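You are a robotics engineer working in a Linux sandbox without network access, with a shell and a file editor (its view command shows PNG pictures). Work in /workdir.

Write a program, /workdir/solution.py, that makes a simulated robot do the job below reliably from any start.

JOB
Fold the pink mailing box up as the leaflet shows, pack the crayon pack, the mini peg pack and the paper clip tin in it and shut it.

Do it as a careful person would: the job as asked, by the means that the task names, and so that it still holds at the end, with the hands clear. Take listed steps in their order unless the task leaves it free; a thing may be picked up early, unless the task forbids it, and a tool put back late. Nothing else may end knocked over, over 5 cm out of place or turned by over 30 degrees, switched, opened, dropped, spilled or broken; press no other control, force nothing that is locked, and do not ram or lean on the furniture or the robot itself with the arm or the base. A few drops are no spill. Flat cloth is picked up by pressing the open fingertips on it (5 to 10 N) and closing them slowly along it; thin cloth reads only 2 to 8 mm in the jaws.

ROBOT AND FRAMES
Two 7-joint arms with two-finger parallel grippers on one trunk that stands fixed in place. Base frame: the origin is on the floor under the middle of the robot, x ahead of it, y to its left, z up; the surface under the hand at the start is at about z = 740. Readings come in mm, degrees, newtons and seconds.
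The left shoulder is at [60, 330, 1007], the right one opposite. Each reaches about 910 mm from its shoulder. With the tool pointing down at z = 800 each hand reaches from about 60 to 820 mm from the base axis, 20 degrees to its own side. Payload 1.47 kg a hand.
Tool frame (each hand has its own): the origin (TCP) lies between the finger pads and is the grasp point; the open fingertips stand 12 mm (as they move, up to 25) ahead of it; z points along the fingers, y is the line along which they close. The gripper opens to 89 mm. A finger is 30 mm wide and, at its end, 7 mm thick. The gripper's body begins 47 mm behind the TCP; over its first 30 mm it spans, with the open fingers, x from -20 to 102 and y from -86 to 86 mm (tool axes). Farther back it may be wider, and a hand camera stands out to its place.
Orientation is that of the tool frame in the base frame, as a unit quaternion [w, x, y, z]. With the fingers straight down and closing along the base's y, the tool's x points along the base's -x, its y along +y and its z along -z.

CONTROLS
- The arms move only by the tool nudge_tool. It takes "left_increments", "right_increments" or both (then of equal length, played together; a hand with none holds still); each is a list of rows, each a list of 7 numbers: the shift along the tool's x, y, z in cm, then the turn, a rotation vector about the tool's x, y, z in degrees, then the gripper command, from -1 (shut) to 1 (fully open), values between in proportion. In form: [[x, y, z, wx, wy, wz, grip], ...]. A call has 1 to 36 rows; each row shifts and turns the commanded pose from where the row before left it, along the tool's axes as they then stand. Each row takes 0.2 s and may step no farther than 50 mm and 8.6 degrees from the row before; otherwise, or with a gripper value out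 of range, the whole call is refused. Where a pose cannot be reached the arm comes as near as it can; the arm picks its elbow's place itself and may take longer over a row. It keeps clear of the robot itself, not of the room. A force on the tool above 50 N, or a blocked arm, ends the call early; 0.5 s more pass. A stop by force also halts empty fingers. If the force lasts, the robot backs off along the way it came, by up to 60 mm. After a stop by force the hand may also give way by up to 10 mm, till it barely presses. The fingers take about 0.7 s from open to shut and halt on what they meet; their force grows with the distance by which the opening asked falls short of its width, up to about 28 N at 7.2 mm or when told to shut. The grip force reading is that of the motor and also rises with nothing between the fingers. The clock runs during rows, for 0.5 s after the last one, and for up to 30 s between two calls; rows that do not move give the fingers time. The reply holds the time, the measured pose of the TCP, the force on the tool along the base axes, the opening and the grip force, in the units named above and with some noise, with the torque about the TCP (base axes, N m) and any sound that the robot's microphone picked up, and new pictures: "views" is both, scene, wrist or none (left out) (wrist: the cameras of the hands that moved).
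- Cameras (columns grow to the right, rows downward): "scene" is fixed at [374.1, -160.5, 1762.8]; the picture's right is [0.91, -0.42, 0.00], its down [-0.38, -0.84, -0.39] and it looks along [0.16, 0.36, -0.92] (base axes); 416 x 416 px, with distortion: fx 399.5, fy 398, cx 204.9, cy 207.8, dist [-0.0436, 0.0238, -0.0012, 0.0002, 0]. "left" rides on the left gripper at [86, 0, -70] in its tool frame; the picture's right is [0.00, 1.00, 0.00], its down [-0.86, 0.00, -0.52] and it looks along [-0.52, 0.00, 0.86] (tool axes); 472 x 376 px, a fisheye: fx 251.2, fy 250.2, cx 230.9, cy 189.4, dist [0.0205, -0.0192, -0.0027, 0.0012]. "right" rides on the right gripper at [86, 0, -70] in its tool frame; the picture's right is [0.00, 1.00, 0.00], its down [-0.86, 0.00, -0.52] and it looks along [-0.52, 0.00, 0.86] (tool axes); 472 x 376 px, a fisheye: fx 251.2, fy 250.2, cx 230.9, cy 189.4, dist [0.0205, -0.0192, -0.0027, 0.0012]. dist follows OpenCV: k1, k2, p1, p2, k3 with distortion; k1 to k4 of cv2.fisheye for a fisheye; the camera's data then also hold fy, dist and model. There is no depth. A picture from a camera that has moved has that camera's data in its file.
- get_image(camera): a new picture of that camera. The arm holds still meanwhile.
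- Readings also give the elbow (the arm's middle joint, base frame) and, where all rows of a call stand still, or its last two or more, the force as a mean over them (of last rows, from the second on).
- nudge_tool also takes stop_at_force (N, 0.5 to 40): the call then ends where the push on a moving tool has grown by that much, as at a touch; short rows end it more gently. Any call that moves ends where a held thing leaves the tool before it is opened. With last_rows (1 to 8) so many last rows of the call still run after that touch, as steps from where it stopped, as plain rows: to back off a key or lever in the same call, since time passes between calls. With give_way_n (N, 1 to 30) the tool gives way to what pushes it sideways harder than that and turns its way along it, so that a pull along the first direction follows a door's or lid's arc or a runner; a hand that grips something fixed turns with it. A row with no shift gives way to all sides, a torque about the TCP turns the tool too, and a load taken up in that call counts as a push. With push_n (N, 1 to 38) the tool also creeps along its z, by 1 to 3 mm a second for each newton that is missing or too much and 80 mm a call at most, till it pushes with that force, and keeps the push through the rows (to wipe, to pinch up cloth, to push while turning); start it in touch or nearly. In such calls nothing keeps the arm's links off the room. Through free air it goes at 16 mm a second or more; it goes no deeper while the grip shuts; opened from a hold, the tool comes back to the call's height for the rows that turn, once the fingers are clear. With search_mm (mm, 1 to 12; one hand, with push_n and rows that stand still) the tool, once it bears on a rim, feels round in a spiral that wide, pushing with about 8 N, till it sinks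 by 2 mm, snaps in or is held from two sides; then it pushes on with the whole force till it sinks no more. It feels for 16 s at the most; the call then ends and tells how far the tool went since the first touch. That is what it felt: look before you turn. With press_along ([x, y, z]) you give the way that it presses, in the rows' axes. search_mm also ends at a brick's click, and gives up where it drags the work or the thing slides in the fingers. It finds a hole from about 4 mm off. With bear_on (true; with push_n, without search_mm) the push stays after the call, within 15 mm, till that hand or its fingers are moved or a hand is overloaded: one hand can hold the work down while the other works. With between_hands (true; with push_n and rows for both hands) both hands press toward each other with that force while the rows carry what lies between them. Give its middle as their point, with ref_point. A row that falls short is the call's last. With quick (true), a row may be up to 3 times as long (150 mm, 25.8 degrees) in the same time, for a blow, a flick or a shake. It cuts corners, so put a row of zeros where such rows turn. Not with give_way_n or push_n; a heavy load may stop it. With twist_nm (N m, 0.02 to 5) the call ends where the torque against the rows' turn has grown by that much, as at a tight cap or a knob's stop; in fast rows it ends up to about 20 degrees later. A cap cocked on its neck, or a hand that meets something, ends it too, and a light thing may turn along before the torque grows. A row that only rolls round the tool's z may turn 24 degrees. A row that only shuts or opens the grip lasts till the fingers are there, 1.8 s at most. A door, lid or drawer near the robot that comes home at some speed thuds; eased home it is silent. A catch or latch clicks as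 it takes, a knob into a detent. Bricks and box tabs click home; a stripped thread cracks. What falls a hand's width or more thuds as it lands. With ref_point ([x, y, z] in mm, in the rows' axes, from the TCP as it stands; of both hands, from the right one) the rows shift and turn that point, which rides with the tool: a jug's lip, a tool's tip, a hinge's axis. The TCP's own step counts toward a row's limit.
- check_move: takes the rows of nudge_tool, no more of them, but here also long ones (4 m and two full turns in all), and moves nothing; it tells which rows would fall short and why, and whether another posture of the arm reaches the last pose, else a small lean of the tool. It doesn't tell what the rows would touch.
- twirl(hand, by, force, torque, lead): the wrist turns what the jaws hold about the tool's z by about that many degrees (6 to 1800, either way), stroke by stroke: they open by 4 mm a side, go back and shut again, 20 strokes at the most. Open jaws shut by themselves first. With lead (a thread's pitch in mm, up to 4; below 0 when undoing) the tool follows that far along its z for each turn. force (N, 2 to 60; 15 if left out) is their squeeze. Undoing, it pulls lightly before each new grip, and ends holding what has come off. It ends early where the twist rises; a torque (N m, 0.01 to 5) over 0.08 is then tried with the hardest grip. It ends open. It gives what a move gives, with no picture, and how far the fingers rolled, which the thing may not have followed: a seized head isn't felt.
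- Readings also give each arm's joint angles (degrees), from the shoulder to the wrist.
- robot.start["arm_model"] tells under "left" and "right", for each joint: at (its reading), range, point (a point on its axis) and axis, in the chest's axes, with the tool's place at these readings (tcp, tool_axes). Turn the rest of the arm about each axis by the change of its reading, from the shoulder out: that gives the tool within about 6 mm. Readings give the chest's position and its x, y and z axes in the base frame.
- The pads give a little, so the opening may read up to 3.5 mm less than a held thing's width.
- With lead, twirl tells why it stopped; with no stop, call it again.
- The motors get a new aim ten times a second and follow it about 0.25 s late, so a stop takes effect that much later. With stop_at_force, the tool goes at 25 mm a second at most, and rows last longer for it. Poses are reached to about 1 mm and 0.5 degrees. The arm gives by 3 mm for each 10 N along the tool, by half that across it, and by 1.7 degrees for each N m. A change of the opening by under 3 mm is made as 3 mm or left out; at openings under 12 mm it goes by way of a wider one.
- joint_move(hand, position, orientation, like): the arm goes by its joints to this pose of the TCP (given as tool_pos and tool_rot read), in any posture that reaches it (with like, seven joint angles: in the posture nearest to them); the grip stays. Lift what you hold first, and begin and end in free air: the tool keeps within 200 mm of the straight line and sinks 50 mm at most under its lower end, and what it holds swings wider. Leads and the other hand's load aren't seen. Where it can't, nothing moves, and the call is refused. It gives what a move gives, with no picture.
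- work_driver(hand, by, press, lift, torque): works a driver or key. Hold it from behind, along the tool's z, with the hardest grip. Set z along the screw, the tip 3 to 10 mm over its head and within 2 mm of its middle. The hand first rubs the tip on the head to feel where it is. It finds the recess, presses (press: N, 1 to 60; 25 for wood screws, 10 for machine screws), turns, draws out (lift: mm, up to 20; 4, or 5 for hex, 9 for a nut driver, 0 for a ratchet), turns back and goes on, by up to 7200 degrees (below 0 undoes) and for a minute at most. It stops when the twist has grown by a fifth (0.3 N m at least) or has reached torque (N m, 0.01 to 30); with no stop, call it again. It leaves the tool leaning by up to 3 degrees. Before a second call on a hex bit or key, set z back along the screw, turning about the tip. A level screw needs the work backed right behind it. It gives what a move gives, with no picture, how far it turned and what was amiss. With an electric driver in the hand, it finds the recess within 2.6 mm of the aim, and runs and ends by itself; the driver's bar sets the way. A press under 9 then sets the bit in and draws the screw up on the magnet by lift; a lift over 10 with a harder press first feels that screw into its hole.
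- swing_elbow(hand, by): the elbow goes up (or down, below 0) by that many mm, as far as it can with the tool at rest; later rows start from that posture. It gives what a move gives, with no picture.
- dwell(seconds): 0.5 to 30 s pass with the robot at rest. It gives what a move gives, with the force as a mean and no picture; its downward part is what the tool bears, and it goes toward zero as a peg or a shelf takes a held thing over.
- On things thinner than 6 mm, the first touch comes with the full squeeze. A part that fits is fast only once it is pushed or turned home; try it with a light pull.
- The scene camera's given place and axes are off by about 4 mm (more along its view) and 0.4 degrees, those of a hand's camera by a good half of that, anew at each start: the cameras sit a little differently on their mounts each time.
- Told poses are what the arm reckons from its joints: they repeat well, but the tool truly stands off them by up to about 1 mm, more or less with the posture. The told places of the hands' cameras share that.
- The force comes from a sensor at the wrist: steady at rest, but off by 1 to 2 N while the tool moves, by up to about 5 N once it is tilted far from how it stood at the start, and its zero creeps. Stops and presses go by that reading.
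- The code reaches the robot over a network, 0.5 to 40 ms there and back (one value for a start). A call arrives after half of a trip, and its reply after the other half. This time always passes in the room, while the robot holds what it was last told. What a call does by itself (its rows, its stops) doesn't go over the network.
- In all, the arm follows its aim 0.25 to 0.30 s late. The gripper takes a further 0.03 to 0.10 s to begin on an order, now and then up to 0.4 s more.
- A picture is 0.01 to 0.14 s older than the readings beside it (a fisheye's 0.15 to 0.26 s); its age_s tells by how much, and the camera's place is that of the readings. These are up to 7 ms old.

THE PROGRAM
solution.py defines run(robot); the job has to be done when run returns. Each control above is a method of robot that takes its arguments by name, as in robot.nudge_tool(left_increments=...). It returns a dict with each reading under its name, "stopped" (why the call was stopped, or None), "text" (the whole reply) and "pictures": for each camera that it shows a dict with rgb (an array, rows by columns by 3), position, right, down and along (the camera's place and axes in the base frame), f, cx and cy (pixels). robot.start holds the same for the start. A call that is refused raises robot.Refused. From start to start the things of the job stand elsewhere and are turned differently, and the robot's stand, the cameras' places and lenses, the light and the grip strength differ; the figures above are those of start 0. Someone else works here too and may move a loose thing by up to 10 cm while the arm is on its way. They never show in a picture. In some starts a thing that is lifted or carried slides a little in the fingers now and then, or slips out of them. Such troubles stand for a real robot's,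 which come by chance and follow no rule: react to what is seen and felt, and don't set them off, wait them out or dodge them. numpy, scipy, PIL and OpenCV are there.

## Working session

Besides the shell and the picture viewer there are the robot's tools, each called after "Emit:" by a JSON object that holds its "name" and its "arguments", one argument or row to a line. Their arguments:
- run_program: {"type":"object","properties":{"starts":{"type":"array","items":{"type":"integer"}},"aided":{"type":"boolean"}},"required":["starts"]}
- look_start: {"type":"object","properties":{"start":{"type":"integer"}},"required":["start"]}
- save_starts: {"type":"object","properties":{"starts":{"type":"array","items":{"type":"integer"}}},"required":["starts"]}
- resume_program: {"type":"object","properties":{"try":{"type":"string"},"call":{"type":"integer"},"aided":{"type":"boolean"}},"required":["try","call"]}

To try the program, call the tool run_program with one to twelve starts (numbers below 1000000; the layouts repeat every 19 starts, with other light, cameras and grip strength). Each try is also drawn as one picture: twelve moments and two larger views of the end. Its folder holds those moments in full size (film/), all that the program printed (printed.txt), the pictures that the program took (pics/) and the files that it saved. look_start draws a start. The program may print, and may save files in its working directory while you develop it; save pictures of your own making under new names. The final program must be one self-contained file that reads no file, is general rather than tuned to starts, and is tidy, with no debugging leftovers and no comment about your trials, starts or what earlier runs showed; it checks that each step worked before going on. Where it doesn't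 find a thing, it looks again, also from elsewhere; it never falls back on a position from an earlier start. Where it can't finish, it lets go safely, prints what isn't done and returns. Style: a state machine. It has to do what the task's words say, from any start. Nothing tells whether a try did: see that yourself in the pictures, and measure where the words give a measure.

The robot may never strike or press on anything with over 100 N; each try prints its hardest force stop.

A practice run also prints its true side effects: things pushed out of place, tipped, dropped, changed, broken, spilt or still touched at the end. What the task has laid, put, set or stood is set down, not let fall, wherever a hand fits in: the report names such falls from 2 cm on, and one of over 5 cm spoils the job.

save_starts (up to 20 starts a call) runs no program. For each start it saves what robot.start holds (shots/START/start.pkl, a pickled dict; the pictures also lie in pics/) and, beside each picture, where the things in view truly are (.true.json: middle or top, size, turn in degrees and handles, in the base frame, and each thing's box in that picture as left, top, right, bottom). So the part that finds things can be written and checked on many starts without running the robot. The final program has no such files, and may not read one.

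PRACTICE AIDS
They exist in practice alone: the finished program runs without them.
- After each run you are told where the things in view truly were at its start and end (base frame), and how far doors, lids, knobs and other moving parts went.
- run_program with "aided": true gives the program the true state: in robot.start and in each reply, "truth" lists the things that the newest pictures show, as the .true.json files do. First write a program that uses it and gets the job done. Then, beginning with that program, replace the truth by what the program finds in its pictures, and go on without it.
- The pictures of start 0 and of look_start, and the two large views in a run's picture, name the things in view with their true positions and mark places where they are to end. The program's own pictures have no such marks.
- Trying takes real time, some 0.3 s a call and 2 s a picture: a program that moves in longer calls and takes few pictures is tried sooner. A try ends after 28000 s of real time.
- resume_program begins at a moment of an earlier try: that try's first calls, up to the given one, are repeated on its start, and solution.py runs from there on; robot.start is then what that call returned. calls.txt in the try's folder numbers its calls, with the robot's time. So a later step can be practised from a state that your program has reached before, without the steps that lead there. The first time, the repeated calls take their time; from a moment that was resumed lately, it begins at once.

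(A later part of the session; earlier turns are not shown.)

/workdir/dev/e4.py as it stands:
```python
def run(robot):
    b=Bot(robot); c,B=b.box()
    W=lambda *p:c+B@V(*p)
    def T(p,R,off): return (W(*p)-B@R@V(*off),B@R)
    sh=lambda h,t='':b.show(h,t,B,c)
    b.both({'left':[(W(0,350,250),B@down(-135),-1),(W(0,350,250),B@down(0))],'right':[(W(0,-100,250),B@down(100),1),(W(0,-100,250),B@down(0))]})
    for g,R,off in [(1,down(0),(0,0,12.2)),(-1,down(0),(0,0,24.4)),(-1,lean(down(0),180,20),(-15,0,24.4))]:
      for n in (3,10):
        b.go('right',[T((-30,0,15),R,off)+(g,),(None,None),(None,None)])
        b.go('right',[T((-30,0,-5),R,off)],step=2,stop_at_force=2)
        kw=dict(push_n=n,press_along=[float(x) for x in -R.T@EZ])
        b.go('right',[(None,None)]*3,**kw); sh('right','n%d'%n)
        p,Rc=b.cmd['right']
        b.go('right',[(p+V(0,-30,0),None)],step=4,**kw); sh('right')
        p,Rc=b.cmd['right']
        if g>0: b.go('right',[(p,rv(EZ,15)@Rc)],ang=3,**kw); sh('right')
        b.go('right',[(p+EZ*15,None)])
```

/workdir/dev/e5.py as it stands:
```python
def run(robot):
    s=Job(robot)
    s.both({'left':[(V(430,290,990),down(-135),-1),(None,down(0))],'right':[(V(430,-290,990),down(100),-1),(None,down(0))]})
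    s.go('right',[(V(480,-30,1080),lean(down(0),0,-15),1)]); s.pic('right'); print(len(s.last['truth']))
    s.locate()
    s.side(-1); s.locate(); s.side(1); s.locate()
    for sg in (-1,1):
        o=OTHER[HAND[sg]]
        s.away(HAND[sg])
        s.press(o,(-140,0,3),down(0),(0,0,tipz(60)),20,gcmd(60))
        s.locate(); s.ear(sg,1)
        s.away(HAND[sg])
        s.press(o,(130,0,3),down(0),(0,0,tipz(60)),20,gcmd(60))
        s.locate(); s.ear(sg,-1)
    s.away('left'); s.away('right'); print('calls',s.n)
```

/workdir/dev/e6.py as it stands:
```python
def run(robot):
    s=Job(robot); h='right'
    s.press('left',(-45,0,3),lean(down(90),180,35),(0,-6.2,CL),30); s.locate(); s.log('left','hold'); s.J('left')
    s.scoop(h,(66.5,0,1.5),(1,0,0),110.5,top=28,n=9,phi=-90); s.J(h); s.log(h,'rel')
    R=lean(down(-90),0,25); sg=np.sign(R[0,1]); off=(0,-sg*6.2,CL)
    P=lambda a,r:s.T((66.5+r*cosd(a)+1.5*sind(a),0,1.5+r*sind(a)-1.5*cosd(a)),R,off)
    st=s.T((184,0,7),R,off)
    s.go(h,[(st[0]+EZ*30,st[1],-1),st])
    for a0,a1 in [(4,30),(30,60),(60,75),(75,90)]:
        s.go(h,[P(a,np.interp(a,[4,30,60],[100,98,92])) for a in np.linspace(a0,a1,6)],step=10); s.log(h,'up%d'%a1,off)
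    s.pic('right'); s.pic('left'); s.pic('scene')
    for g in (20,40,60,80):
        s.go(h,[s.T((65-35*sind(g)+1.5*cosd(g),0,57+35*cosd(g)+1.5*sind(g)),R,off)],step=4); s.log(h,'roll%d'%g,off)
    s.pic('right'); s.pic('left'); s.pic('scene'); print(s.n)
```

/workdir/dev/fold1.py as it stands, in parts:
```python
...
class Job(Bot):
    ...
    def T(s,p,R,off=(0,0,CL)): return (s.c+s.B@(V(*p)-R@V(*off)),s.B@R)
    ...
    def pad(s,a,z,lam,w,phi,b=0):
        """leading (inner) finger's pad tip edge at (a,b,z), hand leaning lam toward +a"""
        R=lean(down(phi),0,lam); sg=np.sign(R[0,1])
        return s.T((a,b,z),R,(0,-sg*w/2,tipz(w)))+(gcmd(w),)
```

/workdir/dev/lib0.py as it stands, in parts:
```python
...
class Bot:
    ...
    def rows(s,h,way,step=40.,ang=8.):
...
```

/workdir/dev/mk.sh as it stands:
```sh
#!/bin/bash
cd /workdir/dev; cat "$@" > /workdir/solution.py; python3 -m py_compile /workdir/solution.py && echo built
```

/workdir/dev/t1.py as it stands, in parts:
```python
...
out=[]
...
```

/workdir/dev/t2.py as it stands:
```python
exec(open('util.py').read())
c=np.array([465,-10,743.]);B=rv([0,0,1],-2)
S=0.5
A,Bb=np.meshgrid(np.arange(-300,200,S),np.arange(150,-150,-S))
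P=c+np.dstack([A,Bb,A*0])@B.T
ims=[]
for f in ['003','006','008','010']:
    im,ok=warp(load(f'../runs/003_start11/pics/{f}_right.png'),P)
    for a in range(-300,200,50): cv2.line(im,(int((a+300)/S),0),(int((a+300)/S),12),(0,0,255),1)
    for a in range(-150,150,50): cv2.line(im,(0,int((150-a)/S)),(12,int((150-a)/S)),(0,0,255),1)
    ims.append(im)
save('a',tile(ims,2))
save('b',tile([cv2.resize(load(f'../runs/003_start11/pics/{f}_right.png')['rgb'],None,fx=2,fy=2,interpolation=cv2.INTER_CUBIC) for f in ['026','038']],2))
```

```bash
mkdir -p /workdir/dev/old && cd /workdir/dev && mv e1.py e2.py e3.py e4.py e5.py e6.py t1.py t2.py fold1.py old/ && cat > lib2.py <<'E'
import numpy as np, cv2, json, time
from scipy.spatial.transform import Rotation as Rot
np.set_printoptions(precision=1, suppress=True, linewidth=200)
EX,EY,EZ=np.eye(3)
TABLE=740.
OTHER={'left':'right','right':'left'}
SIDE={'left':1,'right':-1}
def V(*a): return np.array(a,float)
def unit(v):
    v=np.array(v,float); return v/np.linalg.norm(v)
def sind(a): return np.sin(np.radians(a))
def cosd(a): return np.cos(np.radians(a))
def wrap(a): return (a+180)%360-180
def az_of(v): return float(np.degrees(np.arctan2(v[1],v[0])))
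def q2R(q): return Rot.from_quat([q[1],q[2],q[3],q[0]]).as_matrix()
def R2q(R):
    q=Rot.from_matrix(R).as_quat(); return [float(q[3]),float(q[0]),float(q[1]),float(q[2])]
def rv(axis,deg): return Rot.from_rotvec(unit(axis)*np.radians(deg)).as_matrix()
def down(phi): return rv(EZ,phi)@np.diag([1.,-1,-1])
def lean(R,az,deg): return rv([-sind(az),cosd(az),0],deg)@R
def split(R):
    """lean (rotation vector, degrees) and heading of a downward tool"""
    ax=np.cross(EZ,-R[:,2]); s=np.linalg.norm(ax)
    sw=ax/s*np.degrees(np.arctan2(s,-R[2,2])) if s>1e-9 else np.zeros(3)
    return sw,az_of(Rot.from_rotvec(-sw,degrees=True).apply(R[:,0]))
def tipz(w): return float(np.interp(w,[0,11,22,45,67,89],[24.4,25,25.1,23.4,19.5,12.2]))
def gcmd(w): return float(np.clip(w/44.5-1,-1,1))
class Frame:
    def __init__(s,xy,theta,m=1):
        s.c=V(xy[0],xy[1],TABLE); s.theta=theta; s.m=m; s.B=rv(EZ,theta)@np.diag([1.,m,1])
    def pose(s,p,R,off=(0,0,0)):
        return s.c+s.B@(V(*p)-R@V(*off)),s.B@R@np.diag([1.,s.m,1])
    def local(s,P,Q,off=(0,0,0)):
        return s.B.T@(P+Q@(V(*off)*[1,s.m,1])-s.c)
class Bot:
    def __init__(s,robot):
        s.r=robot; s.last=robot.start; s.truth={}
        s.w={h:(0. if robot.start[h+'_width']<4 else robot.start[h+'_width']) for h in OTHER}
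        s.take(robot.start); s.cmd={h:s.pose(h) for h in OTHER}; s.n=0
    def take(s,rep):
        if 'left_tool_pos' in rep: s.last=rep
        for t in rep.get('truth',[]) or []: s.truth[t['name'].replace('pink mailing box ','')]=t
        snd=[l for l in rep['text'].split('\n') if any(k in l.lower() for k in ('sound','heard','click','thud'))]
        if snd: print('   SOUND',[l[:150] for l in snd],[k for k in rep if 'soun' in k])
        return rep
    def pose(s,h): return np.array(s.last[h+'_tool_pos'],float), q2R(s.last[h+'_tool_rot'])
    def force(s,h): return np.array(s.last[h+'_contact_force'],float)
    def expand(s,h,way,step,ang):
        p,R=s.cmd[h]; g=s.w[h]; out=[]
        for w in way:
            p1=p if w[0] is None else np.array(w[0],float); R1=R if w[1] is None else w[1]
            if len(w)>2 and w[2] is not None: g=w[2]
            r=Rot.from_matrix(R.T@R1).as_rotvec(degrees=True)
            n=max(1,int(np.ceil(max(np.linalg.norm(p1-p)/step,np.linalg.norm(r)/ang)-1e-6)))
            for i in range(1,n+1): out.append((p+(p1-p)*i/n,R@Rot.from_rotvec(r*i/n,degrees=True).as_matrix(),g))
            p,R=p1,R1
        return out
    def play(s,tracks,**kw):
        n=max(len(t) for t in tracks.values())
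        tracks={h:t+[t[-1]]*(n-len(t)) for h,t in tracks.items()}
        args={}
        for h,t in tracks.items():
            p,R=s.cmd[h]; rows=[]
            for p1,R1,g in t[:36]:
                rows.append([float(x) for x in [*(R.T@(p1-p)/10),*Rot.from_matrix(R.T@R1).as_rotvec(degrees=True),gcmd(g)]]); p,R=p1,R1
            args[h+'_increments']=rows; s.cmd[h]=(p,R); s.w[h]=g
        rep=s.take(s.r.nudge_tool(**args,**kw)); s.n+=1
        why=rep['stopped']; done=36
        for h in tracks:
            p,R=s.pose(h); e=np.linalg.norm(s.cmd[h][0]-p); er=np.degrees(Rot.from_matrix(R.T@s.cmd[h][1]).magnitude())
            if why or 'push_n' in kw or 'give_way_n' in kw: s.cmd[h]=(p,R)
            elif (e>2 or er>1.) and np.linalg.norm(s.force(h))<2.5:
                if e>20 or er>3: print('   OFF',h,round(e,1),round(er,1),rep['text'].split('clock')[0][:300])
                s.cmd[h]=(p,R)
        if why:
            if 'as was asked' not in why and 'left the tool' not in why: print('   STOP',why)
            if 'left the tool' not in why: return rep
            done=int(why.split('row ')[1].split()[0])-1
        if done<n: return s.play({h:s.expand(h,t[done:],48,8.4) for h,t in tracks.items()},**kw)
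        return rep
    def go(s,h,way,step=40.,ang=8.,**kw): return s.play({h:s.expand(h,way,step,ang)},**kw)
    def both(s,ways,step=40.,ang=8.,**kw): return s.play({h:s.expand(h,w,step,ang) for h,w in ways.items()},**kw)
    def route(s,h,P,Q,w=None,z=110):
        """waypoints: up, across (rolling the way the wrist's range allows), to above P"""
        p,R=s.cmd[h]; top=TABLE+z; way=[]
        if p[2]<top:
            p=V(p[0],p[1],top); way.append((p,R))
        P=V(P[0],P[1],max(P[2],top)); sg=-SIDE[h]; sh=V(60,330*SIDE[h],0)
        (l0,f0),(l1,f1)=split(R),split(Q); a0,a1=az_of(p-sh),az_of(P-sh)
        j=s.last[h+'_joint angles'][6]; j0=j+wrap(sg*(a0-f0)-j); j1=wrap(sg*(a1-f1))
        df=a1-a0-sg*(j1-j0)
        n=max(1,int(np.ceil(max(np.linalg.norm(P-p)/45,np.hypot(df,np.linalg.norm(l1-l0))/7.8))))
        for t in np.arange(1,n+1)/n:
            way.append((p+(P-p)*t,Rot.from_rotvec(l0+(l1-l0)*t,degrees=True).as_matrix()@down(f0+df*t),w))
        return way
    def travel(s,h,P,Q,w=None,z=110,to=None):
        way=s.route(h,P,Q,w,z)
        if to is not None: way.append((P+EZ*to,Q))
        return s.go(h,way,step=48,ang=8.4)
    def jmove(s,h,p,R,like=None):
        kw={} if like is None else {'like':[float(x) for x in like]}
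        rep=s.take(s.r.joint_move(hand=h,position=[float(x) for x in p],orientation=R2q(R),**kw)); s.n+=1
        s.cmd[h]=s.pose(h)
        if rep['stopped']: print('   STOP',rep['stopped'])
        return rep
    def pic(s,cam):
        rep=s.take(s.r.get_image(camera=cam)); s.n+=1; return rep['pictures'][cam]
    def dwell(s,t):
        s.take(s.r.dwell(seconds=t)); s.n+=1
    def angles(s):
        ab=lambda n:''.join(w[0] for w in n.split()).upper()
        return ' '.join('%s=%.0f'%(ab(t['name'][17:]),t['now']) for t in sorted(s.last.get('truth',[]),key=lambda t:t['name']) if 'now' in t and abs(t['now'])>=1.5)
    def J(s,h): print('   J',h,[int(x) for x in s.last[h+'_joint angles']])
E
cat > fold2.py <<'E'
class Job(Bot):
    def __init__(s,robot,m=1):
        super().__init__(robot); s.m=m; s.F,s.K=('right','left') if m>0 else ('left','right'); s.locate(); s.prev={}
    def locate(s):
        t=s.truth['pink mailing box']; c=V(*t['centre'][:2]); th=t['yaw']-90
        ref={'right side':(0,86.5),'left side':(0,-86.5),'back wall':(-66.5,0),'front wall':(66.5,0)}
        names=[t['name'][17:] for t in s.last['truth']]
        P=[(ref[n],s.truth[n]['pivot'][:2]) for n in ref if n in names]+[((0,0),c)]
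        if len(P)>=3:
            A=np.array([p[0] for p in P],float); Q=np.array([p[1] for p in P],float); a=A-A.mean(0); q=Q-Q.mean(0)
            th=np.degrees(np.arctan2((a[:,0]*q[:,1]-a[:,1]*q[:,0]).sum(),(a*q).sum()))
            c=Q.mean(0)-rv(EZ,th)[:2,:2]@A.mean(0)
        s.f=Frame(c,th,s.m)
    def log(s,h,tag,off=(0,0,24.4),full=False):
        t=s.truth['pink mailing box']; now=dict(x.split('=') for x in s.angles().split())
        ch=' '.join(k+'='+v for k,v in now.items() if full or s.prev.get(k)!=v); s.prev.update(now)
        print(s.n,int(s.last['clock']),tag,s.f.local(*s.pose(h),off),'F',s.f.B.T@s.force(h),ch,'@',*[int(x) for x in t['centre']],int(t['yaw']-90),t['tilt'] or '')
    def away(s,h):
        s.travel(h,V(430,SIDE[h]*320,900),down(SIDE[h]*60))
    def hold(s,h,p,R,w=50,n=30):
        """press the card down at p"""
        low=max((R@V(x,y,0))[2]*-1 for x in (-15,15) for y in (-w/2-6,w/2+6))
        P,Q=s.f.pose(V(p[0],p[1],3+low),R,(0,0,tipz(w)))
        s.travel(h,P,Q,w,to=6)
        s.go(h,[(P-8*EZ,Q)],step=3,stop_at_force=3)
        s.go(h,[(None,None)]*5,push_n=n,bear_on=True,press_along=[float(x) for x in -Q.T@EZ])
    def scoop(s,h,hinge,out,L,phi,top=55,n=10,reach=None,w=30):
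        """lift a flat panel by its edge; returns the hinge as felt and the hand's attitude"""
        hinge=V(*hinge); out=V(*out); f=s.f; o=f.B@out
        R=lean(down(phi),az_of(out),12); off=(0,np.sign(R[:,1]@out)*w/2,tipz(w))
        P,Q=f.pose(hinge+out*(L+8),R,off)
        s.travel(h,P,Q,w,to=5)
        s.go(h,[(P-EZ*8,Q)],step=2,stop_at_force=2)
        s.go(h,[(s.cmd[h][0]-o*16,None)],step=1.5,stop_at_force=2); s.log(h,'edge',off)
        al=lambda a:[float(x) for x in Q.T@(-o*cosd(a)-EZ*sind(a))]
        s.go(h,[(None,None)]*3,push_n=n,press_along=al(0))
        a0=0
        for a1 in np.linspace(0,top,4)[1:]:
            p0=s.cmd[h][0]
            way=[(p0+o*L*(cosd(a)-cosd(a0))+EZ*L*(sind(a)-sind(a0)),None) for a in np.linspace(a0,a1,7)[1:]]
            s.go(h,way,push_n=n,press_along=al((a0+a1)/2)); a0=a1; s.log(h,'scoop',off)
        return R,off
    def fold(s,h,hinge,out,L,phi,top,wait):
        R,off=s.scoop(h,hinge,out,L,phi); hinge=V(*hinge); out=V(*out)
        rad=lambda a:out*cosd(a)+EZ*sind(a)
        P=lambda a,r=L-13:s.f.pose(hinge+r*rad(a)+1.5*rad(a-90),R,off)
        E=lambda a,d:s.f.pose(hinge+L*rad(a)+1.5*rad(a-90)+d*R[:,2],R,off)
        s.go(h,[E(62,5),E(70,11)]+[P(a) for a in np.linspace(78,top,int((top-78)/8)+2)],step=6); s.log(h,'bent',off)
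        s.dwell(wait)
        back=max(50,top*.45)
        s.go(h,[P(a) for a in np.linspace(top,78,6)]+[E(back,10),E(back,-15)],step=12); s.log(h,'rest',off)
    def side(s,sg,h,phi,hphi,top=130,wait=15):
        k=OTHER[h]; d=1 if hphi==180 else -1
        s.hold(k,(-35*d,-25*sg),lean(down(hphi),90+90*d,15)); s.locate()
        s.fold(h,(30*d,sg*86.5,1.5),(0,sg,0),52,phi,top,wait)
    def drag(s,h,sg,phi,goal):
        R=down(phi); p=(0,sg*86.5,20); off=(0,0,24.4)
        P,Q=s.f.pose((0,sg*94,20),R,off); s.travel(h,P,Q,50,to=0)
        s.go(h,[s.f.pose(p,R,off)+(0,)]+[(None,None)]*3); s.log(h,'grip')
        f=s.f; dth=wrap(goal.theta-f.theta); n=int(max(abs(dth)/5,np.linalg.norm(goal.c-f.c)/15))+1
        s.go(h,[Frame(f.c+(goal.c-f.c)*t,f.theta+dth*t,s.m).pose(p,R,off) for t in np.arange(1,n+1)/n])
        s.go(h,[(None,None,50)]+[(None,None)]*2); s.locate(); s.log(h,'dragged'); s.J(h)
    def ear(s,sg,fr,top=150,wait=5):
        h=s.F if fr>0 else s.K; R=lean(down(90-90*fr),az_of(V(fr,sg)),24)
        corners=np.array([R@V(x,y,0) for x in (-15,15) for y in (-6.2,6.2)])
        def P(psi):
            d=V(fr*cosd(psi),-sg*sind(psi),0); n=V(-fr*sind(psi),-sg*cosd(psi),0)
            reach=np.max(corners@n)
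            z=np.interp(psi,[20,70],[13,22]); r=np.interp(psi,[0,90],[40,38])
            return s.f.pose(V(fr*63.5,sg*(86.5+3),z)+r*d-n*(1.5+reach),R,(0,0,24.4))
        s.travel(h,*P(-25),0,to=0); s.J(h)
        s.go(h,[P(a) for a in np.linspace(-25,top,int((top+25)/8)+2)[1:]],step=10); s.log(h,'ear')
        s.dwell(wait)
        s.go(h,[P(a) for a in np.linspace(top,60,9)],step=12); s.log(h,'rest')
E
cat > e7.py <<'E'
def run(robot):
    s=Job(robot); F,K=s.F,s.K
    s.away('left'); s.away('right'); s.J(F); s.J(K); s.locate()
    # first side where it lies: hand F on side -1
    s.hold(K,(0,45),lean(down(0),90,15),w=0); s.locate(); s.J(K)
    s.fold(F,(0,-86.5,1.5),(0,-1,0),52,0,130,10); s.J(F)
    s.away(K)
    s.drag(F,-1,0,Frame((460,-40),-90))
    s.away(F)
    s.side(1,F,0,180,wait=30); s.J(F); s.J(K)
    s.ear(1,1); s.ear(-1,1)
    s.away(K)
    s.hold(F,(35,0),lean(down(0),0,15)); s.locate()
    s.ear(1,-1); s.ear(-1,-1)
    s.away(F); s.away(K); s.log(F,'end',full=True); s.pic('scene')
E
./mk.sh lib2.py fold2.py e7.py
```

```text
built
```

Emit:
{"name": "run_program", "arguments": {
  "starts": [11],
  "aided": true
}}

```text
start 11: the program ran to its end; ended at 193 s after 59 calls; force stops 0; side effects: none; picture: runs/016_start11/film.png
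truly, at the start (base frame, mm): pink mailing box middle [465.0, -10.0, 741.0], turned 88.0 degrees; crayon pack middle [601.0, -243.0, 748.0], turned 169.0 degrees; pink mailing box inside top [463.0, -10.0, 743.0], turned 88.0 degrees; mini peg pack middle [699.0, 345.0, 748.0], turned 152.0 degrees; paper clip tin middle [719.0, -213.0, 748.0], turned 115.0 degrees; pink mailing box right side middle [469.0, 103.0, 741.0], turned to -0.0 degrees (shut 90.0, open 0.0); pink mailing box right back ear middle [377.0, 106.0, 741.0], turned to 0.0 degrees (shut 90.0, open 0.0); pink mailing box left side middle [461.0, -123.0, 741.0], turned to -0.0 degrees (shut 90.0, open 0.0); pink mailing box right front ear middle [561.0, 100.0, 741.0], turned to -0.0 degrees (shut 90.0, open 0.0); pink mailing box left back ear middle [368.0, -119.0, 741.0], turned to 0.0 degrees (shut 90.0, open 0.0); pink mailing box back wall middle [372.0, -6.0, 741.0], turned to -0.0 degrees (shut 90.0, open 0.0); pink mailing box right lid wing middle [284.0, 98.0, 741.0], turned to 0.0 degrees (shut 90.0, open 0.0); pink mailing box left front ear middle [553.0, -126.0, 741.0], turned to -0.0 degrees (shut 90.0, open 0.0); pink mailing box front wall middle [558.0, -13.0, 741.0], turned to -0.0 degrees (shut 90.0, open 0.0); pink mailing box left lid wing middle [277.0, -105.0, 741.0], turned to 0.0 degrees (shut 90.0, open 0.0); pink mailing box wall top middle [588.0, -14.0, 741.0], turned to -0.0 degrees (shut 90.0, open 0.0)
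truly, at the end (base frame, mm): pink mailing box middle [463.0, -45.0, 741.0], turned -1.0 degrees; crayon pack middle [601.0, -243.0, 748.0], turned 169.0 degrees; pink mailing box inside top [463.0, -43.0, 743.0], turned -1.0 degrees; mini peg pack middle [699.0, 345.0, 748.0], turned 152.0 degrees; paper clip tin middle [719.0, -213.0, 748.0], turned 115.0 degrees; pink mailing box lid flap middle [466.0, 220.0, 742.0], turned to 0.0 degrees (shut 90.0, open 0.0); pink mailing box inner wall middle [461.0, -198.0, 742.0], turned to -0.0 degrees (shut 90.0, open 0.0); pink mailing box wall top middle [462.0, -168.0, 742.0], turned to -0.0 degrees (shut 90.0, open 0.0); pink mailing box front wall middle [462.0, -138.0, 742.0], turned to 0.0 degrees (shut 90.0, open 0.0); pink mailing box lid middle [465.0, 136.0, 742.0], turned to -0.1 degrees (shut 90.0, open 0.0); pink mailing box left front ear middle [395.0, -109.0, 776.0], turned to 87.9 degrees (shut 90.0, open 0.0); pink mailing box left lid wing middle [363.0, 140.0, 742.0], turned to 0.0 degrees (shut 90.0, open 0.0); pink mailing box right front ear middle [529.0, -110.0, 776.0], turned to 87.4 degrees (shut 90.0, open 0.0); pink mailing box right lid wing middle [566.0, 138.0, 742.0], turned to 0.1 degrees (shut 90.0, open 0.0); pink mailing box left side middle [368.0, -44.0, 767.0], turned to 71.7 degrees (shut 90.0, open 0.0); pink mailing box back wall middle [464.0, 48.0, 742.0], turned to 0.0 degrees (shut 90.0, open 0.0)
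truly, parts that move: pink mailing box right side turns from 90 (shut) to 0 (open) degrees: -0 at the start, -0 to 135.3 on the way, 71.9 at the end; pink mailing box right back ear turns from 90 (shut) to 0 (open) degrees: 0 at the start, -1.9 to 145.7 on the way, 84.7 at the end; pink mailing box left side turns from 90 (shut) to 0 (open) degrees: -0 at the start, -0 to 133.6 on the way, 71.7 at the end; pink mailing box right front ear turns from 90 (shut) to 0 (open) degrees: -0 at the start, -1.9 to 150.4 on the way, 87.4 at the end; pink mailing box left back ear turns from 90 (shut) to 0 (open) degrees: 0 at the start, -0.1 to 148.5 on the way, 86.5 at the end; pink mailing box back wall turns from 90 (shut) to 0 (open) degrees: -0 at the start, -0 to 0.2 on the way, 0 at the end; pink mailing box right lid wing turns from 90 (shut) to 0 (open) degrees: 0 at the start, 0 to 0.1 on the way, 0.1 at the end; pink mailing box left front ear turns from 90 (shut) to 0 (open) degrees: -0 at the start, -0 to 150.7 on the way, 87.9 at the end
   J right [27, -15, -24, 143, -8, 51, 68]
   J left [12, -14, -10, 143, -2, 50, 63]
   J left [26, 22, 6, 127, 26, 24, 6]
8 24 edge [  -1.5 -145.6    1.7] F [ 0.2 -0.1  0.1]  @ 467 -11 741 -2 
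10 27 scoop [  -1.3 -135.8   15.4] F [ 0.6 -9.8 -1. ] LS=15 @ 467 -11 741 -2 
11 29 scoop [  -1.1 -127.8   31.7] F [-0.8 -9.9  2.8] LS=35 @ 467 -11 741 -2 
12 30 scoop [  -0.9 -114.1   45.5] F [-1.  -7.2  5.4] LS=57 @ 467 -11 741 -2 
13 33 bent [ -0.3 -59.9  30.9] F [ 0.2 -3.3  0.8] LS=133 @ 468 -10 741 -2 
15 47 rest [  -0.1 -114.1   58.8] F [ 0.1 -0.1  0. ] LS=79 @ 468 -11 741 -2 
   J right [41, 7, -16, 135, 24, 33, 6]
18 53 grip [ -0.1 -86.5  19.3] F [-0.2 -0.2  0.1] LS=90 @ 468 -11 742 -2 
20 59 dragged [ -1.9 -86.4  19. ] F [0.  0.1 0. ] LS=79 @ 460 -42 742 -90 
   J right [65, 12, -22, 137, 8, 31, 126]
27 73 edge [ 30.7 139.3   2. ] F [-0.1  1.5  0.2]  @ 461 -43 741 -90 
29 76 scoop [ 33.1 133.7  19. ] F [ 1.   9.2 -0.3] RS=20 @ 460 -44 741 -90 
30 78 scoop [ 33.2 124.8  34.6] F [1.3 8.6 2.8] RS=39 @ 460 -44 741 -90 
31 80 scoop [ 33.  111.9  46.2] F [1.8 7.  5.7] RS=58 @ 460 -44 741 -90 
32 83 bent [28.2 58.7 30.1] F [-0.5  4.2  1.8] RS=135 @ 460 -44 741 -90 
34 116 rest [ 27.9 112.4  55. ] F [-0.1  0.   0.2] RS=80 @ 461 -45 741 -91 
   J right [51, 42, -36, 86, 29, 72, 97]
   J left [28, 22, 11, 128, 21, 21, 108]
   J right [35, 45, -31, 89, 43, 72, 77]
36 123 ear [37.3 57.4 21.9] F [ 0.3 -0.7  0.8] RFE=150 RS=74 @ 461 -45 741 -91 
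38 131 rest [97.  63.7 19.8] F [-0.1 -0.1  0.3] RFE=87 RS=73 @ 461 -45 741 -91 
   J right [105, -5, -79, 174, -8, -15, 124]
40 139 ear [ 36.9 -58.4  22.3] F [0.2 0.6 0.6] LFE=151 LS=71 @ 462 -46 741 -91 
42 146 rest [ 96.7 -64.8  19.7] F [0.  0.2 0.3] LFE=88 LS=70 @ 462 -46 741 -91 
   J left [18, 46, 1, 82, 22, 64, 97]
49 163 ear [-39.2  57.7  20.9] F [ 0.2 -0.6 -0.3] RBE=146 RS=72 @ 462 -45 741 -91 
51 171 rest [-98.5  63.9  19.3] F [ 0.3  0.  -0.3] RBE=85 @ 462 -45 741 -91 
   J left [-1, 13, 59, 157, 62, -17, 80]
53 179 ear [-38.8 -57.6  21.6] F [0.3 0.4 0.8] LBE=148 LS=72 @ 463 -45 741 -91 
55 187 rest [-97.4 -64.3  19.6] F [0.9 0.  0.3] LBE=86 @ 463 -45 741 -91 
58 192 end [274.4 -29.6 135.4] F [-0.   0.1  0.4] LFE=88 LS=72 RFE=87 @ 463 -45 741 -91
```

View /workdir/runs/016_start11/film.png

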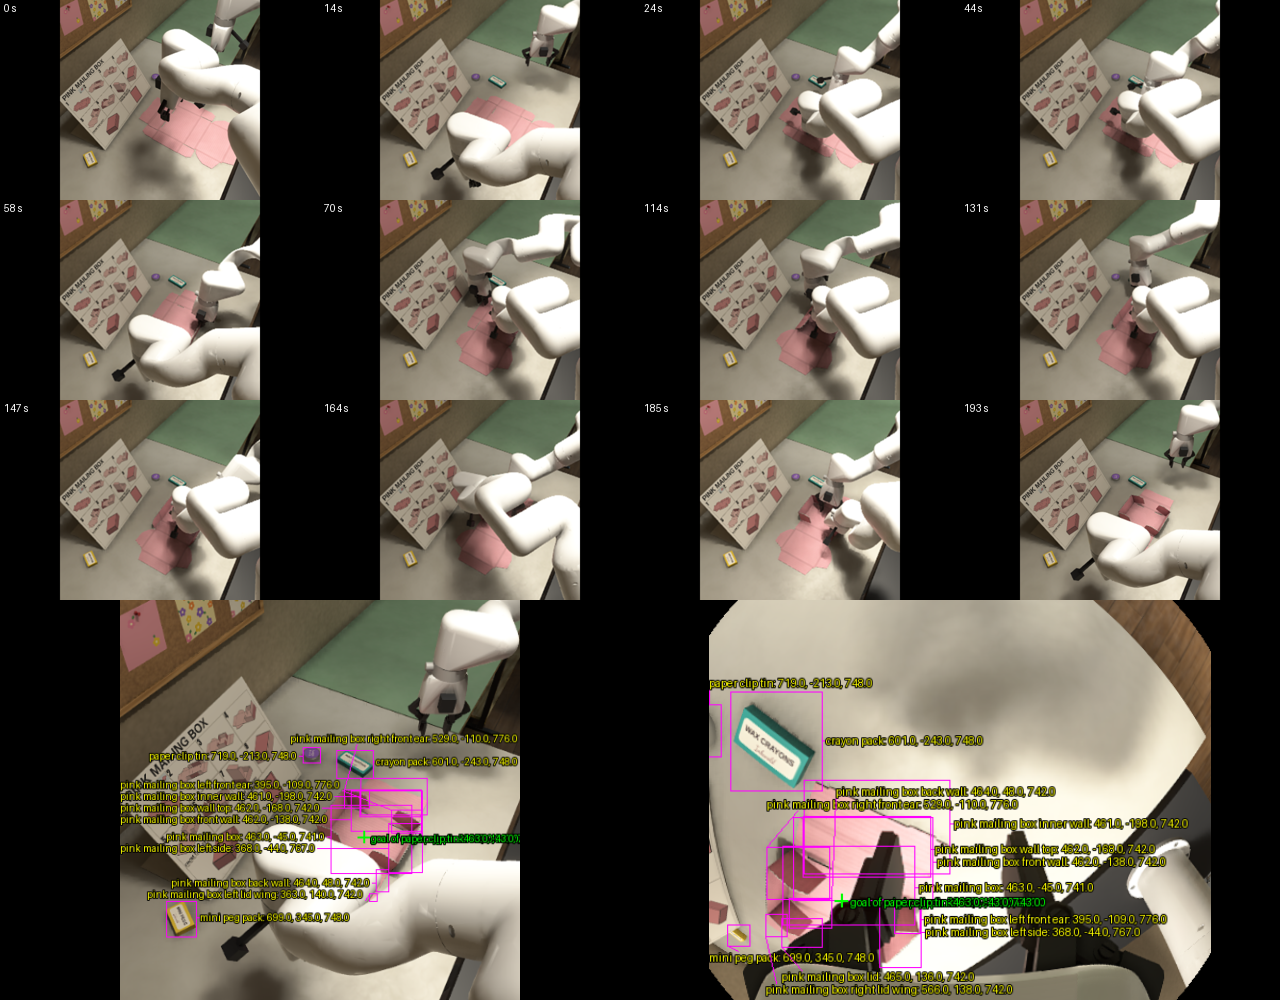

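```bash
cd /workdir; tail -5 runs/016_start11/calls.txt | cut -c1-200; head -3 runs/016_start11/printed.txt
```

```text
55 187.7 s nudge_tool
56 188.6 s nudge_tool
57 190.6 s nudge_tool
58 192.9 s nudge_tool
59 192.9 s get_image
   J right [27, -15, -24, 143, -8, 51, 68]
   J left [12, -14, -10, 143, -2, 50, 63]
   J left [26, 22, 6, 127, 26, 24, 6]
```

```bash
cd /workdir/dev && cat >> fold2.py <<'E'
    def front(s):
        h=s.F; f=s.f; rad=lambda a:V(cosd(a),0,sind(a))
        R,off=s.scoop(h,(66.5,0,1.5),(1,0,0),110.5,90,top=30,n=8); s.J(h)
        def P(b,d,deep=14):
            edge=V(66.5,0,1.5)+53.5*rad(b)+6.5*rad(b+d/2)+50.5*rad(b+d)+1.5*rad(b+d-90)
            return f.pose(edge+deep*(R[:,2] if b+d<78 else -rad(b+d)),R,off)
        for way in ([P(20,35,6),P(28,35,12),P(40,35)],[P(b,35) for b in (50,60,70)],[P(b,35) for b in (80,90)],[P(90,d) for d in (45,55,65)],[P(90,d) for d in (75,85,95)]):
            s.go(h,way,step=6); s.log(h,'up',off)
        s.pic(h); s.pic(s.K)
        sg=np.sign(off[1]); R0=down(90)
        def G(a,z,w,lam=0): return f.pose((a,0,z),lean(R0,0,lam),(0,-sg*w/2,tipz(w)))+(w,)
        s.go(h,[(None,None,15),G(24,57,0,6),G(24,56,0,0)],step=3,ang=3); s.log(h,'shut',(0,0,24.4))
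        s.go(h,[G(24,55,w,-6) for w in (0,8,16,24,32,40,48,48)],step=4,ang=3); s.log(h,'open',(0,-sg*24,tipz(48)))
        s.pic(h); s.pic(s.K)
        for gs in ((10,20,30),(40,50,60),(68,76),(83,90)):
            way=[]
            for g in gs:
                a=60-36*cosd(g)-1.5*sind(g); w=69-a
                way+=[G(a,55-36*sind(g)+1.5*cosd(g),w)]*2
            s.go(h,way,step=4); s.log(h,'roll%d'%g,(0,-sg*w/2,tipz(w))); print('  w',s.last[h+'_width'],s.last[h+'_gripper_force'])
        s.go(h,[(None,None,0)]*4); s.log(h,'pinch'); print('  w',s.last[h+'_width'])
        s.go(h,[(None,None,40)]*4); s.log(h,'open')
E
cat > e8.py <<'E'
def run(robot):
    s=Job(robot); F,K=s.F,s.K
    s.hold(K,(-32,0),lean(down(180),180,15),w=40); s.locate(); s.log(K,'hold',full=True)
    s.front()
    s.away(F); s.away(K); s.log(F,'end',full=True); s.pic('scene')
E
./mk.sh lib2.py fold2.py e8.py
```

```text
built
```

Emit:
{"name": "resume_program", "arguments": {
  "try": "016_start11",
  "call": 59,
  "aided": true
}}

```text
start 11: the program ran to its end; ended at 245 s after 31 calls; force stops 2, the hardest at 54 N; side effects: none; picture: runs/017_start11/film.png
truly, at the start (base frame, mm): pink mailing box middle [465.0, -10.0, 741.0], turned 88.0 degrees; crayon pack middle [601.0, -243.0, 748.0], turned 169.0 degrees; pink mailing box inside top [463.0, -10.0, 743.0], turned 88.0 degrees; mini peg pack middle [699.0, 345.0, 748.0], turned 152.0 degrees; paper clip tin middle [719.0, -213.0, 748.0], turned 115.0 degrees; pink mailing box right side middle [469.0, 103.0, 741.0], turned to -0.0 degrees (shut 90.0, open 0.0); pink mailing box right back ear middle [377.0, 106.0, 741.0], turned to 0.0 degrees (shut 90.0, open 0.0); pink mailing box left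 side middle [461.0, -123.0, 741.0], turned to -0.0 degrees (shut 90.0, open 0.0); pink mailing box right front ear middle [561.0, 100.0, 741.0], turned to -0.0 degrees (shut 90.0, open 0.0); pink mailing box left back ear middle [368.0, -119.0, 741.0], turned to 0.0 degrees (shut 90.0, open 0.0); pink mailing box back wall middle [372.0, -6.0, 741.0], turned to -0.0 degrees (shut 90.0, open 0.0); pink mailing box right lid wing middle [284.0, 98.0, 741.0], turned to 0.0 degrees (shut 90.0, open 0.0); pink mailing box left front ear middle [553.0, -126.0, 741.0], turned to -0.0 degrees (shut 90.0, open 0.0); pink mailing box front wall middle [558.0, -13.0, 741.0], turned to -0.0 degrees (shut 90.0, open 0.0); pink mailing box left lid wing middle [277.0, -105.0, 741.0], turned to 0.0 degrees (shut 90.0, open 0.0); pink mailing box wall top middle [588.0, -14.0, 741.0], turned to -0.0 degrees (shut 90.0, open 0.0)
truly, at the end (base frame, mm): pink mailing box middle [470.0, -46.0, 741.0], turned -1.0 degrees; crayon pack middle [601.0, -243.0, 748.0], turned 169.0 degrees; pink mailing box inside top [470.0, -44.0, 743.0], turned -1.0 degrees; mini peg pack middle [699.0, 345.0, 748.0], turned 152.0 degrees; paper clip tin middle [719.0, -213.0, 748.0], turned 115.0 degrees; pink mailing box lid flap middle [475.0, 219.0, 742.0], turned to 0.0 degrees (shut 90.0, open 0.0); pink mailing box inner wall middle [468.0, -198.0, 742.0], turned to -0.3 degrees (shut 90.0, open 0.0); pink mailing box wall top middle [468.0, -169.0, 742.0], turned to 0.7 degrees (shut 90.0, open 0.0); pink mailing box front wall middle [469.0, -139.0, 742.0], turned to 0.0 degrees (shut 90.0, open 0.0); pink mailing box left lid wing middle [372.0, 140.0, 742.0], turned to 0.0 degrees (shut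 90.0, open 0.0); pink mailing box left front ear middle [404.0, -109.0, 775.0], turned to 87.6 degrees (shut 90.0, open 0.0); pink mailing box lid middle [474.0, 135.0, 742.0], turned to -0.0 degrees (shut 90.0, open 0.0); pink mailing box right front ear middle [534.0, -112.0, 775.0], turned to 87.1 degrees (shut 90.0, open 0.0); pink mailing box right lid wing middle [575.0, 137.0, 742.0], turned to 0.1 degrees (shut 90.0, open 0.0); pink mailing box left side middle [377.0, -44.0, 767.0], turned to 75.3 degrees (shut 90.0, open 0.0); pink mailing box back wall middle [472.0, 47.0, 742.0], turned to 0.0 degrees (shut 90.0, open 0.0)
truly, parts that move: pink mailing box right side turns from 90 (shut) to 0 (open) degrees: -0 at the start, -0 to 135.3 on the way, 74.7 at the end; pink mailing box right back ear turns from 90 (shut) to 0 (open) degrees: 0 at the start, -1.9 to 145.7 on the way, 73.8 at the end; pink mailing box left side turns from 90 (shut) to 0 (open) degrees: -0 at the start, -0 to 133.6 on the way, 75.3 at the end; pink mailing box right front ear turns from 90 (shut) to 0 (open) degrees: -0 at the start, -1.9 to 150.4 on the way, 87.1 at the end; pink mailing box left back ear turns from 90 (shut) to 0 (open) degrees: 0 at the start, -0.1 to 148.5 on the way, 81.5 at the end; pink mailing box back wall turns from 90 (shut) to 0 (open) degrees: -0 at the start, -0 to 0.9 on the way, 0 at the end; pink mailing box right lid wing turns from 90 (shut) to 0 (open) degrees: 0 at the start, 0 to 0.1 on the way, 0.1 at the end; pink mailing box left front ear turns from 90 (shut) to 0 (open) degrees: -0 at the start, -0 to 150.7 on the way, 87.6 at the end
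3 198 hold [-32.4   1.8   5. ] F [-6.5 -7.6 29.9] LBE=86 LFE=88 LS=72 RBE=85 RFE=87 RS=72 @ 464 -46 741 -91 
6 203 edge [184.9  -1.1   1.8] F [0.1 0.1 0.4]  @ 465 -46 741 -91 
8 206 scoop [174.6  -0.3  20. ] F [ 6.6 -0.8  1.1] FW=5 IW=5 WT=5 @ 465 -46 741 -91 
9 208 scoop [168.2  -0.   38.2] F [ 6.1 -1.   1.2] FW=10 IW=10 WT=11 @ 465 -46 741 -91 
10 210 scoop [155.2  -0.6  55.4] F [0.3 0.2 0.3]  @ 465 -46 741 -91 
   J right [111, -32, -98, 138, -33, 38, 38]
11 212 up [122.6   0.2  75.6] F [0.1 0.1 0.2]  @ 465 -47 741 -91 
12 214 up [77.4  0.1 94.4] F [0.2 0.4 0.2]  @ 465 -47 741 -91 
13 216 up [44.8  0.2 91.6] F [-0.   0.1  0.6]  @ 465 -47 741 -91 
14 218 up [31.6  3.3 82.7] F [ 7.8 -2.1 12.9]  @ 465 -47 741 -91 
15 221 up [23.9  9.9 77. ] F [15.6 -4.9 39.6]  @ 465 -47 741 -91 
18 223 shut [16.6  4.4 76.4] F [  8.7 -12.1  43.2] LBE=83 LS=74 RBE=79 RS=74 @ 466 -47 741 -91 
   STOP stopped in row 3 (right hand): the force on the tool passed its limit at 54 N (the readings are from after the stop) (hand on the other arm); the commanded pose is now the measured one
19 224 open [-9.1  7.8 84.4] F [3.1 0.  8.8] LBE=80 LS=75 RBE=74 RS=75 @ 467 -47 741 -91 
   STOP stopped in row 19 (right hand): the force on the tool passed its limit at 52 N (the readings are from after the stop) (hand on the other arm); the commanded pose is now the measured one
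22 228 roll30 [18.4 13.4 68.2] F [3.4 2.2 3.6] LBE=84 RBE=76 RS=74 @ 470 -42 741 -91 
  w 43.6 0.0
23 232 roll60 [42.5 -2.8 22.7] F [0.3 0.3 0.5] LBE=82 RBE=74 RS=75 @ 471 -45 741 -91 
  w 27.6 0.0
24 233 roll76 [50.4 -0.1 19.9] F [-0.   0.1  0.4]  @ 471 -46 741 -91 
  w 18.9 0.1
25 235 roll90 [59.1  0.1 19.1] F [0.1 0.  0.5]  @ 471 -46 741 -91 
  w 10.8 0.0
26 236 pinch [64.2  0.1 19.7] F [0.2 0.2 0.4]  @ 471 -46 741 -91 
  w 0.0
27 238 open [64.2 -0.2 18.9] F [-0.1  0.1  0.5]  @ 471 -46 741 -91 
30 244 end [275.1 -31.4 135. ] F [0.2 0.1 0.4] LFE=88 LS=75 RFE=87 @ 470 -46 741 -91
```

```bash
cd /workdir; ls runs/017_start11/film runs/017_start11/pics; python3 - <<'E'
import cv2,glob,numpy as np
fs=sorted(glob.glob('runs/017_start11/film/*.png'))[-3:-1]+sorted(glob.glob('runs/017_start11/pics/*t.png'))[-4:]
print(fs)
ims=[cv2.imread(f) for f in fs]; print([i.shape for i in ims])
ims=[cv2.resize(i,(472,int(472*i.shape[0]/i.shape[1]))) for i in ims]
H=max(i.shape[0] for i in ims); ims=[np.pad(i,((0,H-i.shape[0]),(0,0),(0,0))) for i in ims]
cv2.imwrite('v/a.png',np.vstack([np.hstack(ims[:3]),np.hstack(ims[3:6])]))
E
```

```text
runs/017_start11/film:
00_0s.png
01_19s.png
02_31s.png
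03_58s.png
04_70s.png
05_114s.png
06_131s.png
07_155s.png
08_175s.png
09_204s.png
10_228s.png
11_245s.png

runs/017_start11/pics:
081_scene.json
081_scene.png
099_right.json
099_right.png
100_left.json
100_left.png
103_right.json
103_right.png
104_left.json
104_left.png
116_scene.json
116_scene.png
['runs/017_start11/film/09_204s.png', 'runs/017_start11/film/10_228s.png', 'runs/017_start11/pics/099_right.png', 'runs/017_start11/pics/100_left.png', 'runs/017_start11/pics/103_right.png', 'runs/017_start11/pics/104_left.png']
[(400, 640, 3), (400, 640, 3), (376, 472, 3), (376, 472, 3), (376, 472, 3), (376, 472, 3)]
```

View /workdir/v/a.png

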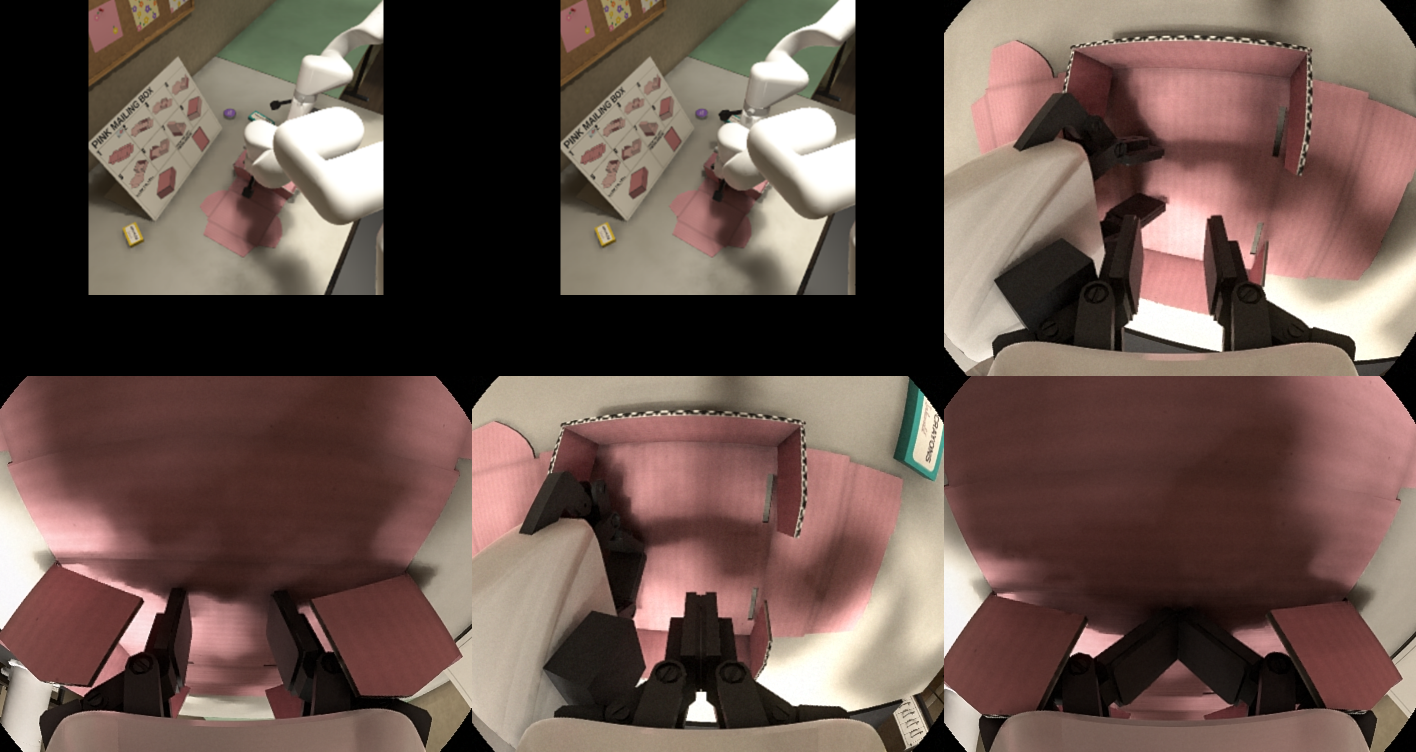

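```bash
cd /workdir/dev && cat > e9.py <<'E'
def run(robot):
    s=Job(robot)
    # right camera looks along +y at the left hand
    Rr=lean(down(90),-90,62)
    s.travel('right',V(450,-170,1000),Rr,0)
    for phi,w in ((0,0),(0,44),(0,89),(90,44),(180,44)):
        s.travel('left',V(450,190,950),down(phi),w); s.go('left',[(None,None)]*4); p=s.pic('right')
        np.savez('sil_%d_%d.npz'%(phi,w),rgb=p['rgb'],P=s.pose('left')[0],R=s.pose('left')[1],cam=json.dumps({k:(v if not hasattr(v,'tolist') else v.tolist()) for k,v in p.items() if k!='rgb'}))
E
./mk.sh lib2.py fold2.py e9.py
```

```text
built
```

Emit:
{"name": "resume_program", "arguments": {
  "try": "016_start11",
  "call": 59,
  "aided": true
}}

```text
start 11: the program ran to its end; ended at 220 s after 16 calls; force stops 0; side effects: none; picture: runs/018_start11/film.png
truly, at the start (base frame, mm): pink mailing box middle [465.0, -10.0, 741.0], turned 88.0 degrees; crayon pack middle [601.0, -243.0, 748.0], turned 169.0 degrees; pink mailing box inside top [463.0, -10.0, 743.0], turned 88.0 degrees; mini peg pack middle [699.0, 345.0, 748.0], turned 152.0 degrees; paper clip tin middle [719.0, -213.0, 748.0], turned 115.0 degrees; pink mailing box right side middle [469.0, 103.0, 741.0], turned to -0.0 degrees (shut 90.0, open 0.0); pink mailing box right back ear middle [377.0, 106.0, 741.0], turned to 0.0 degrees (shut 90.0, open 0.0); pink mailing box left side middle [461.0, -123.0, 741.0], turned to -0.0 degrees (shut 90.0, open 0.0); pink mailing box right front ear middle [561.0, 100.0, 741.0], turned to -0.0 degrees (shut 90.0, open 0.0); pink mailing box left back ear middle [368.0, -119.0, 741.0], turned to 0.0 degrees (shut 90.0, open 0.0); pink mailing box back wall middle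 [372.0, -6.0, 741.0], turned to -0.0 degrees (shut 90.0, open 0.0); pink mailing box right lid wing middle [284.0, 98.0, 741.0], turned to 0.0 degrees (shut 90.0, open 0.0); pink mailing box left front ear middle [553.0, -126.0, 741.0], turned to -0.0 degrees (shut 90.0, open 0.0); pink mailing box front wall middle [558.0, -13.0, 741.0], turned to -0.0 degrees (shut 90.0, open 0.0); pink mailing box left lid wing middle [277.0, -105.0, 741.0], turned to 0.0 degrees (shut 90.0, open 0.0); pink mailing box wall top middle [588.0, -14.0, 741.0], turned to -0.0 degrees (shut 90.0, open 0.0)
truly, at the end (base frame, mm): pink mailing box middle [463.0, -45.0, 741.0], turned -1.0 degrees; crayon pack middle [601.0, -243.0, 748.0], turned 169.0 degrees; pink mailing box inside top [463.0, -43.0, 743.0], turned -1.0 degrees; mini peg pack middle [699.0, 345.0, 748.0], turned 152.0 degrees; paper clip tin middle [719.0, -213.0, 748.0], turned 115.0 degrees; pink mailing box lid flap middle [466.0, 220.0, 742.0], turned to 0.0 degrees (shut 90.0, open 0.0); pink mailing box lid middle [465.0, 136.0, 742.0], turned to -0.1 degrees (shut 90.0, open 0.0); pink mailing box left lid wing middle [363.0, 140.0, 742.0], turned to 0.0 degrees (shut 90.0, open 0.0); pink mailing box left front ear middle [395.0, -109.0, 776.0], turned to 87.9 degrees (shut 90.0, open 0.0); pink mailing box right lid wing middle [566.0, 138.0, 742.0], turned to 0.1 degrees (shut 90.0, open 0.0); pink mailing box right front ear middle [529.0, -110.0, 776.0], turned to 87.4 degrees (shut 90.0, open 0.0); pink mailing box left back ear middle [397.0, 21.0, 776.0], turned to 86.5 degrees (shut 90.0, open 0.0); pink mailing box back wall middle [464.0, 48.0, 742.0], turned to 0.0 degrees (shut 90.0, open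 0.0); pink mailing box right back ear middle [531.0, 20.0, 776.0], turned to 84.7 degrees (shut 90.0, open 0.0); pink mailing box wall top middle [462.0, -168.0, 742.0], turned to -0.0 degrees (shut 90.0, open 0.0); pink mailing box inner wall middle [461.0, -198.0, 742.0], turned to -0.0 degrees (shut 90.0, open 0.0)
truly, parts that move: pink mailing box right side turns from 90 (shut) to 0 (open) degrees: -0 at the start, -0 to 71.9 on the way, 71.9 at the end; pink mailing box right back ear turns from 90 (shut) to 0 (open) degrees: 0 at the start, 0 to 84.7 on the way, 84.7 at the end; pink mailing box left side turns from 90 (shut) to 0 (open) degrees: -0 at the start, -0 to 71.7 on the way, 71.7 at the end; pink mailing box right front ear turns from 90 (shut) to 0 (open) degrees: -0 at the start, -0 to 87.4 on the way, 87.4 at the end; pink mailing box left back ear turns from 90 (shut) to 0 (open) degrees: 0 at the start, 0 to 86.5 on the way, 86.5 at the end; pink mailing box back wall turns from 90 (shut) to 0 (open) degrees: -0 at the start, -0 to -0 on the way, 0 at the end; pink mailing box right lid wing turns from 90 (shut) to 0 (open) degrees: 0 at the start, 0 to 0.1 on the way, 0.1 at the end; pink mailing box left front ear turns from 90 (shut) to 0 (open) degrees: -0 at the start, -0 to 87.9 on the way, 87.9 at the end
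```

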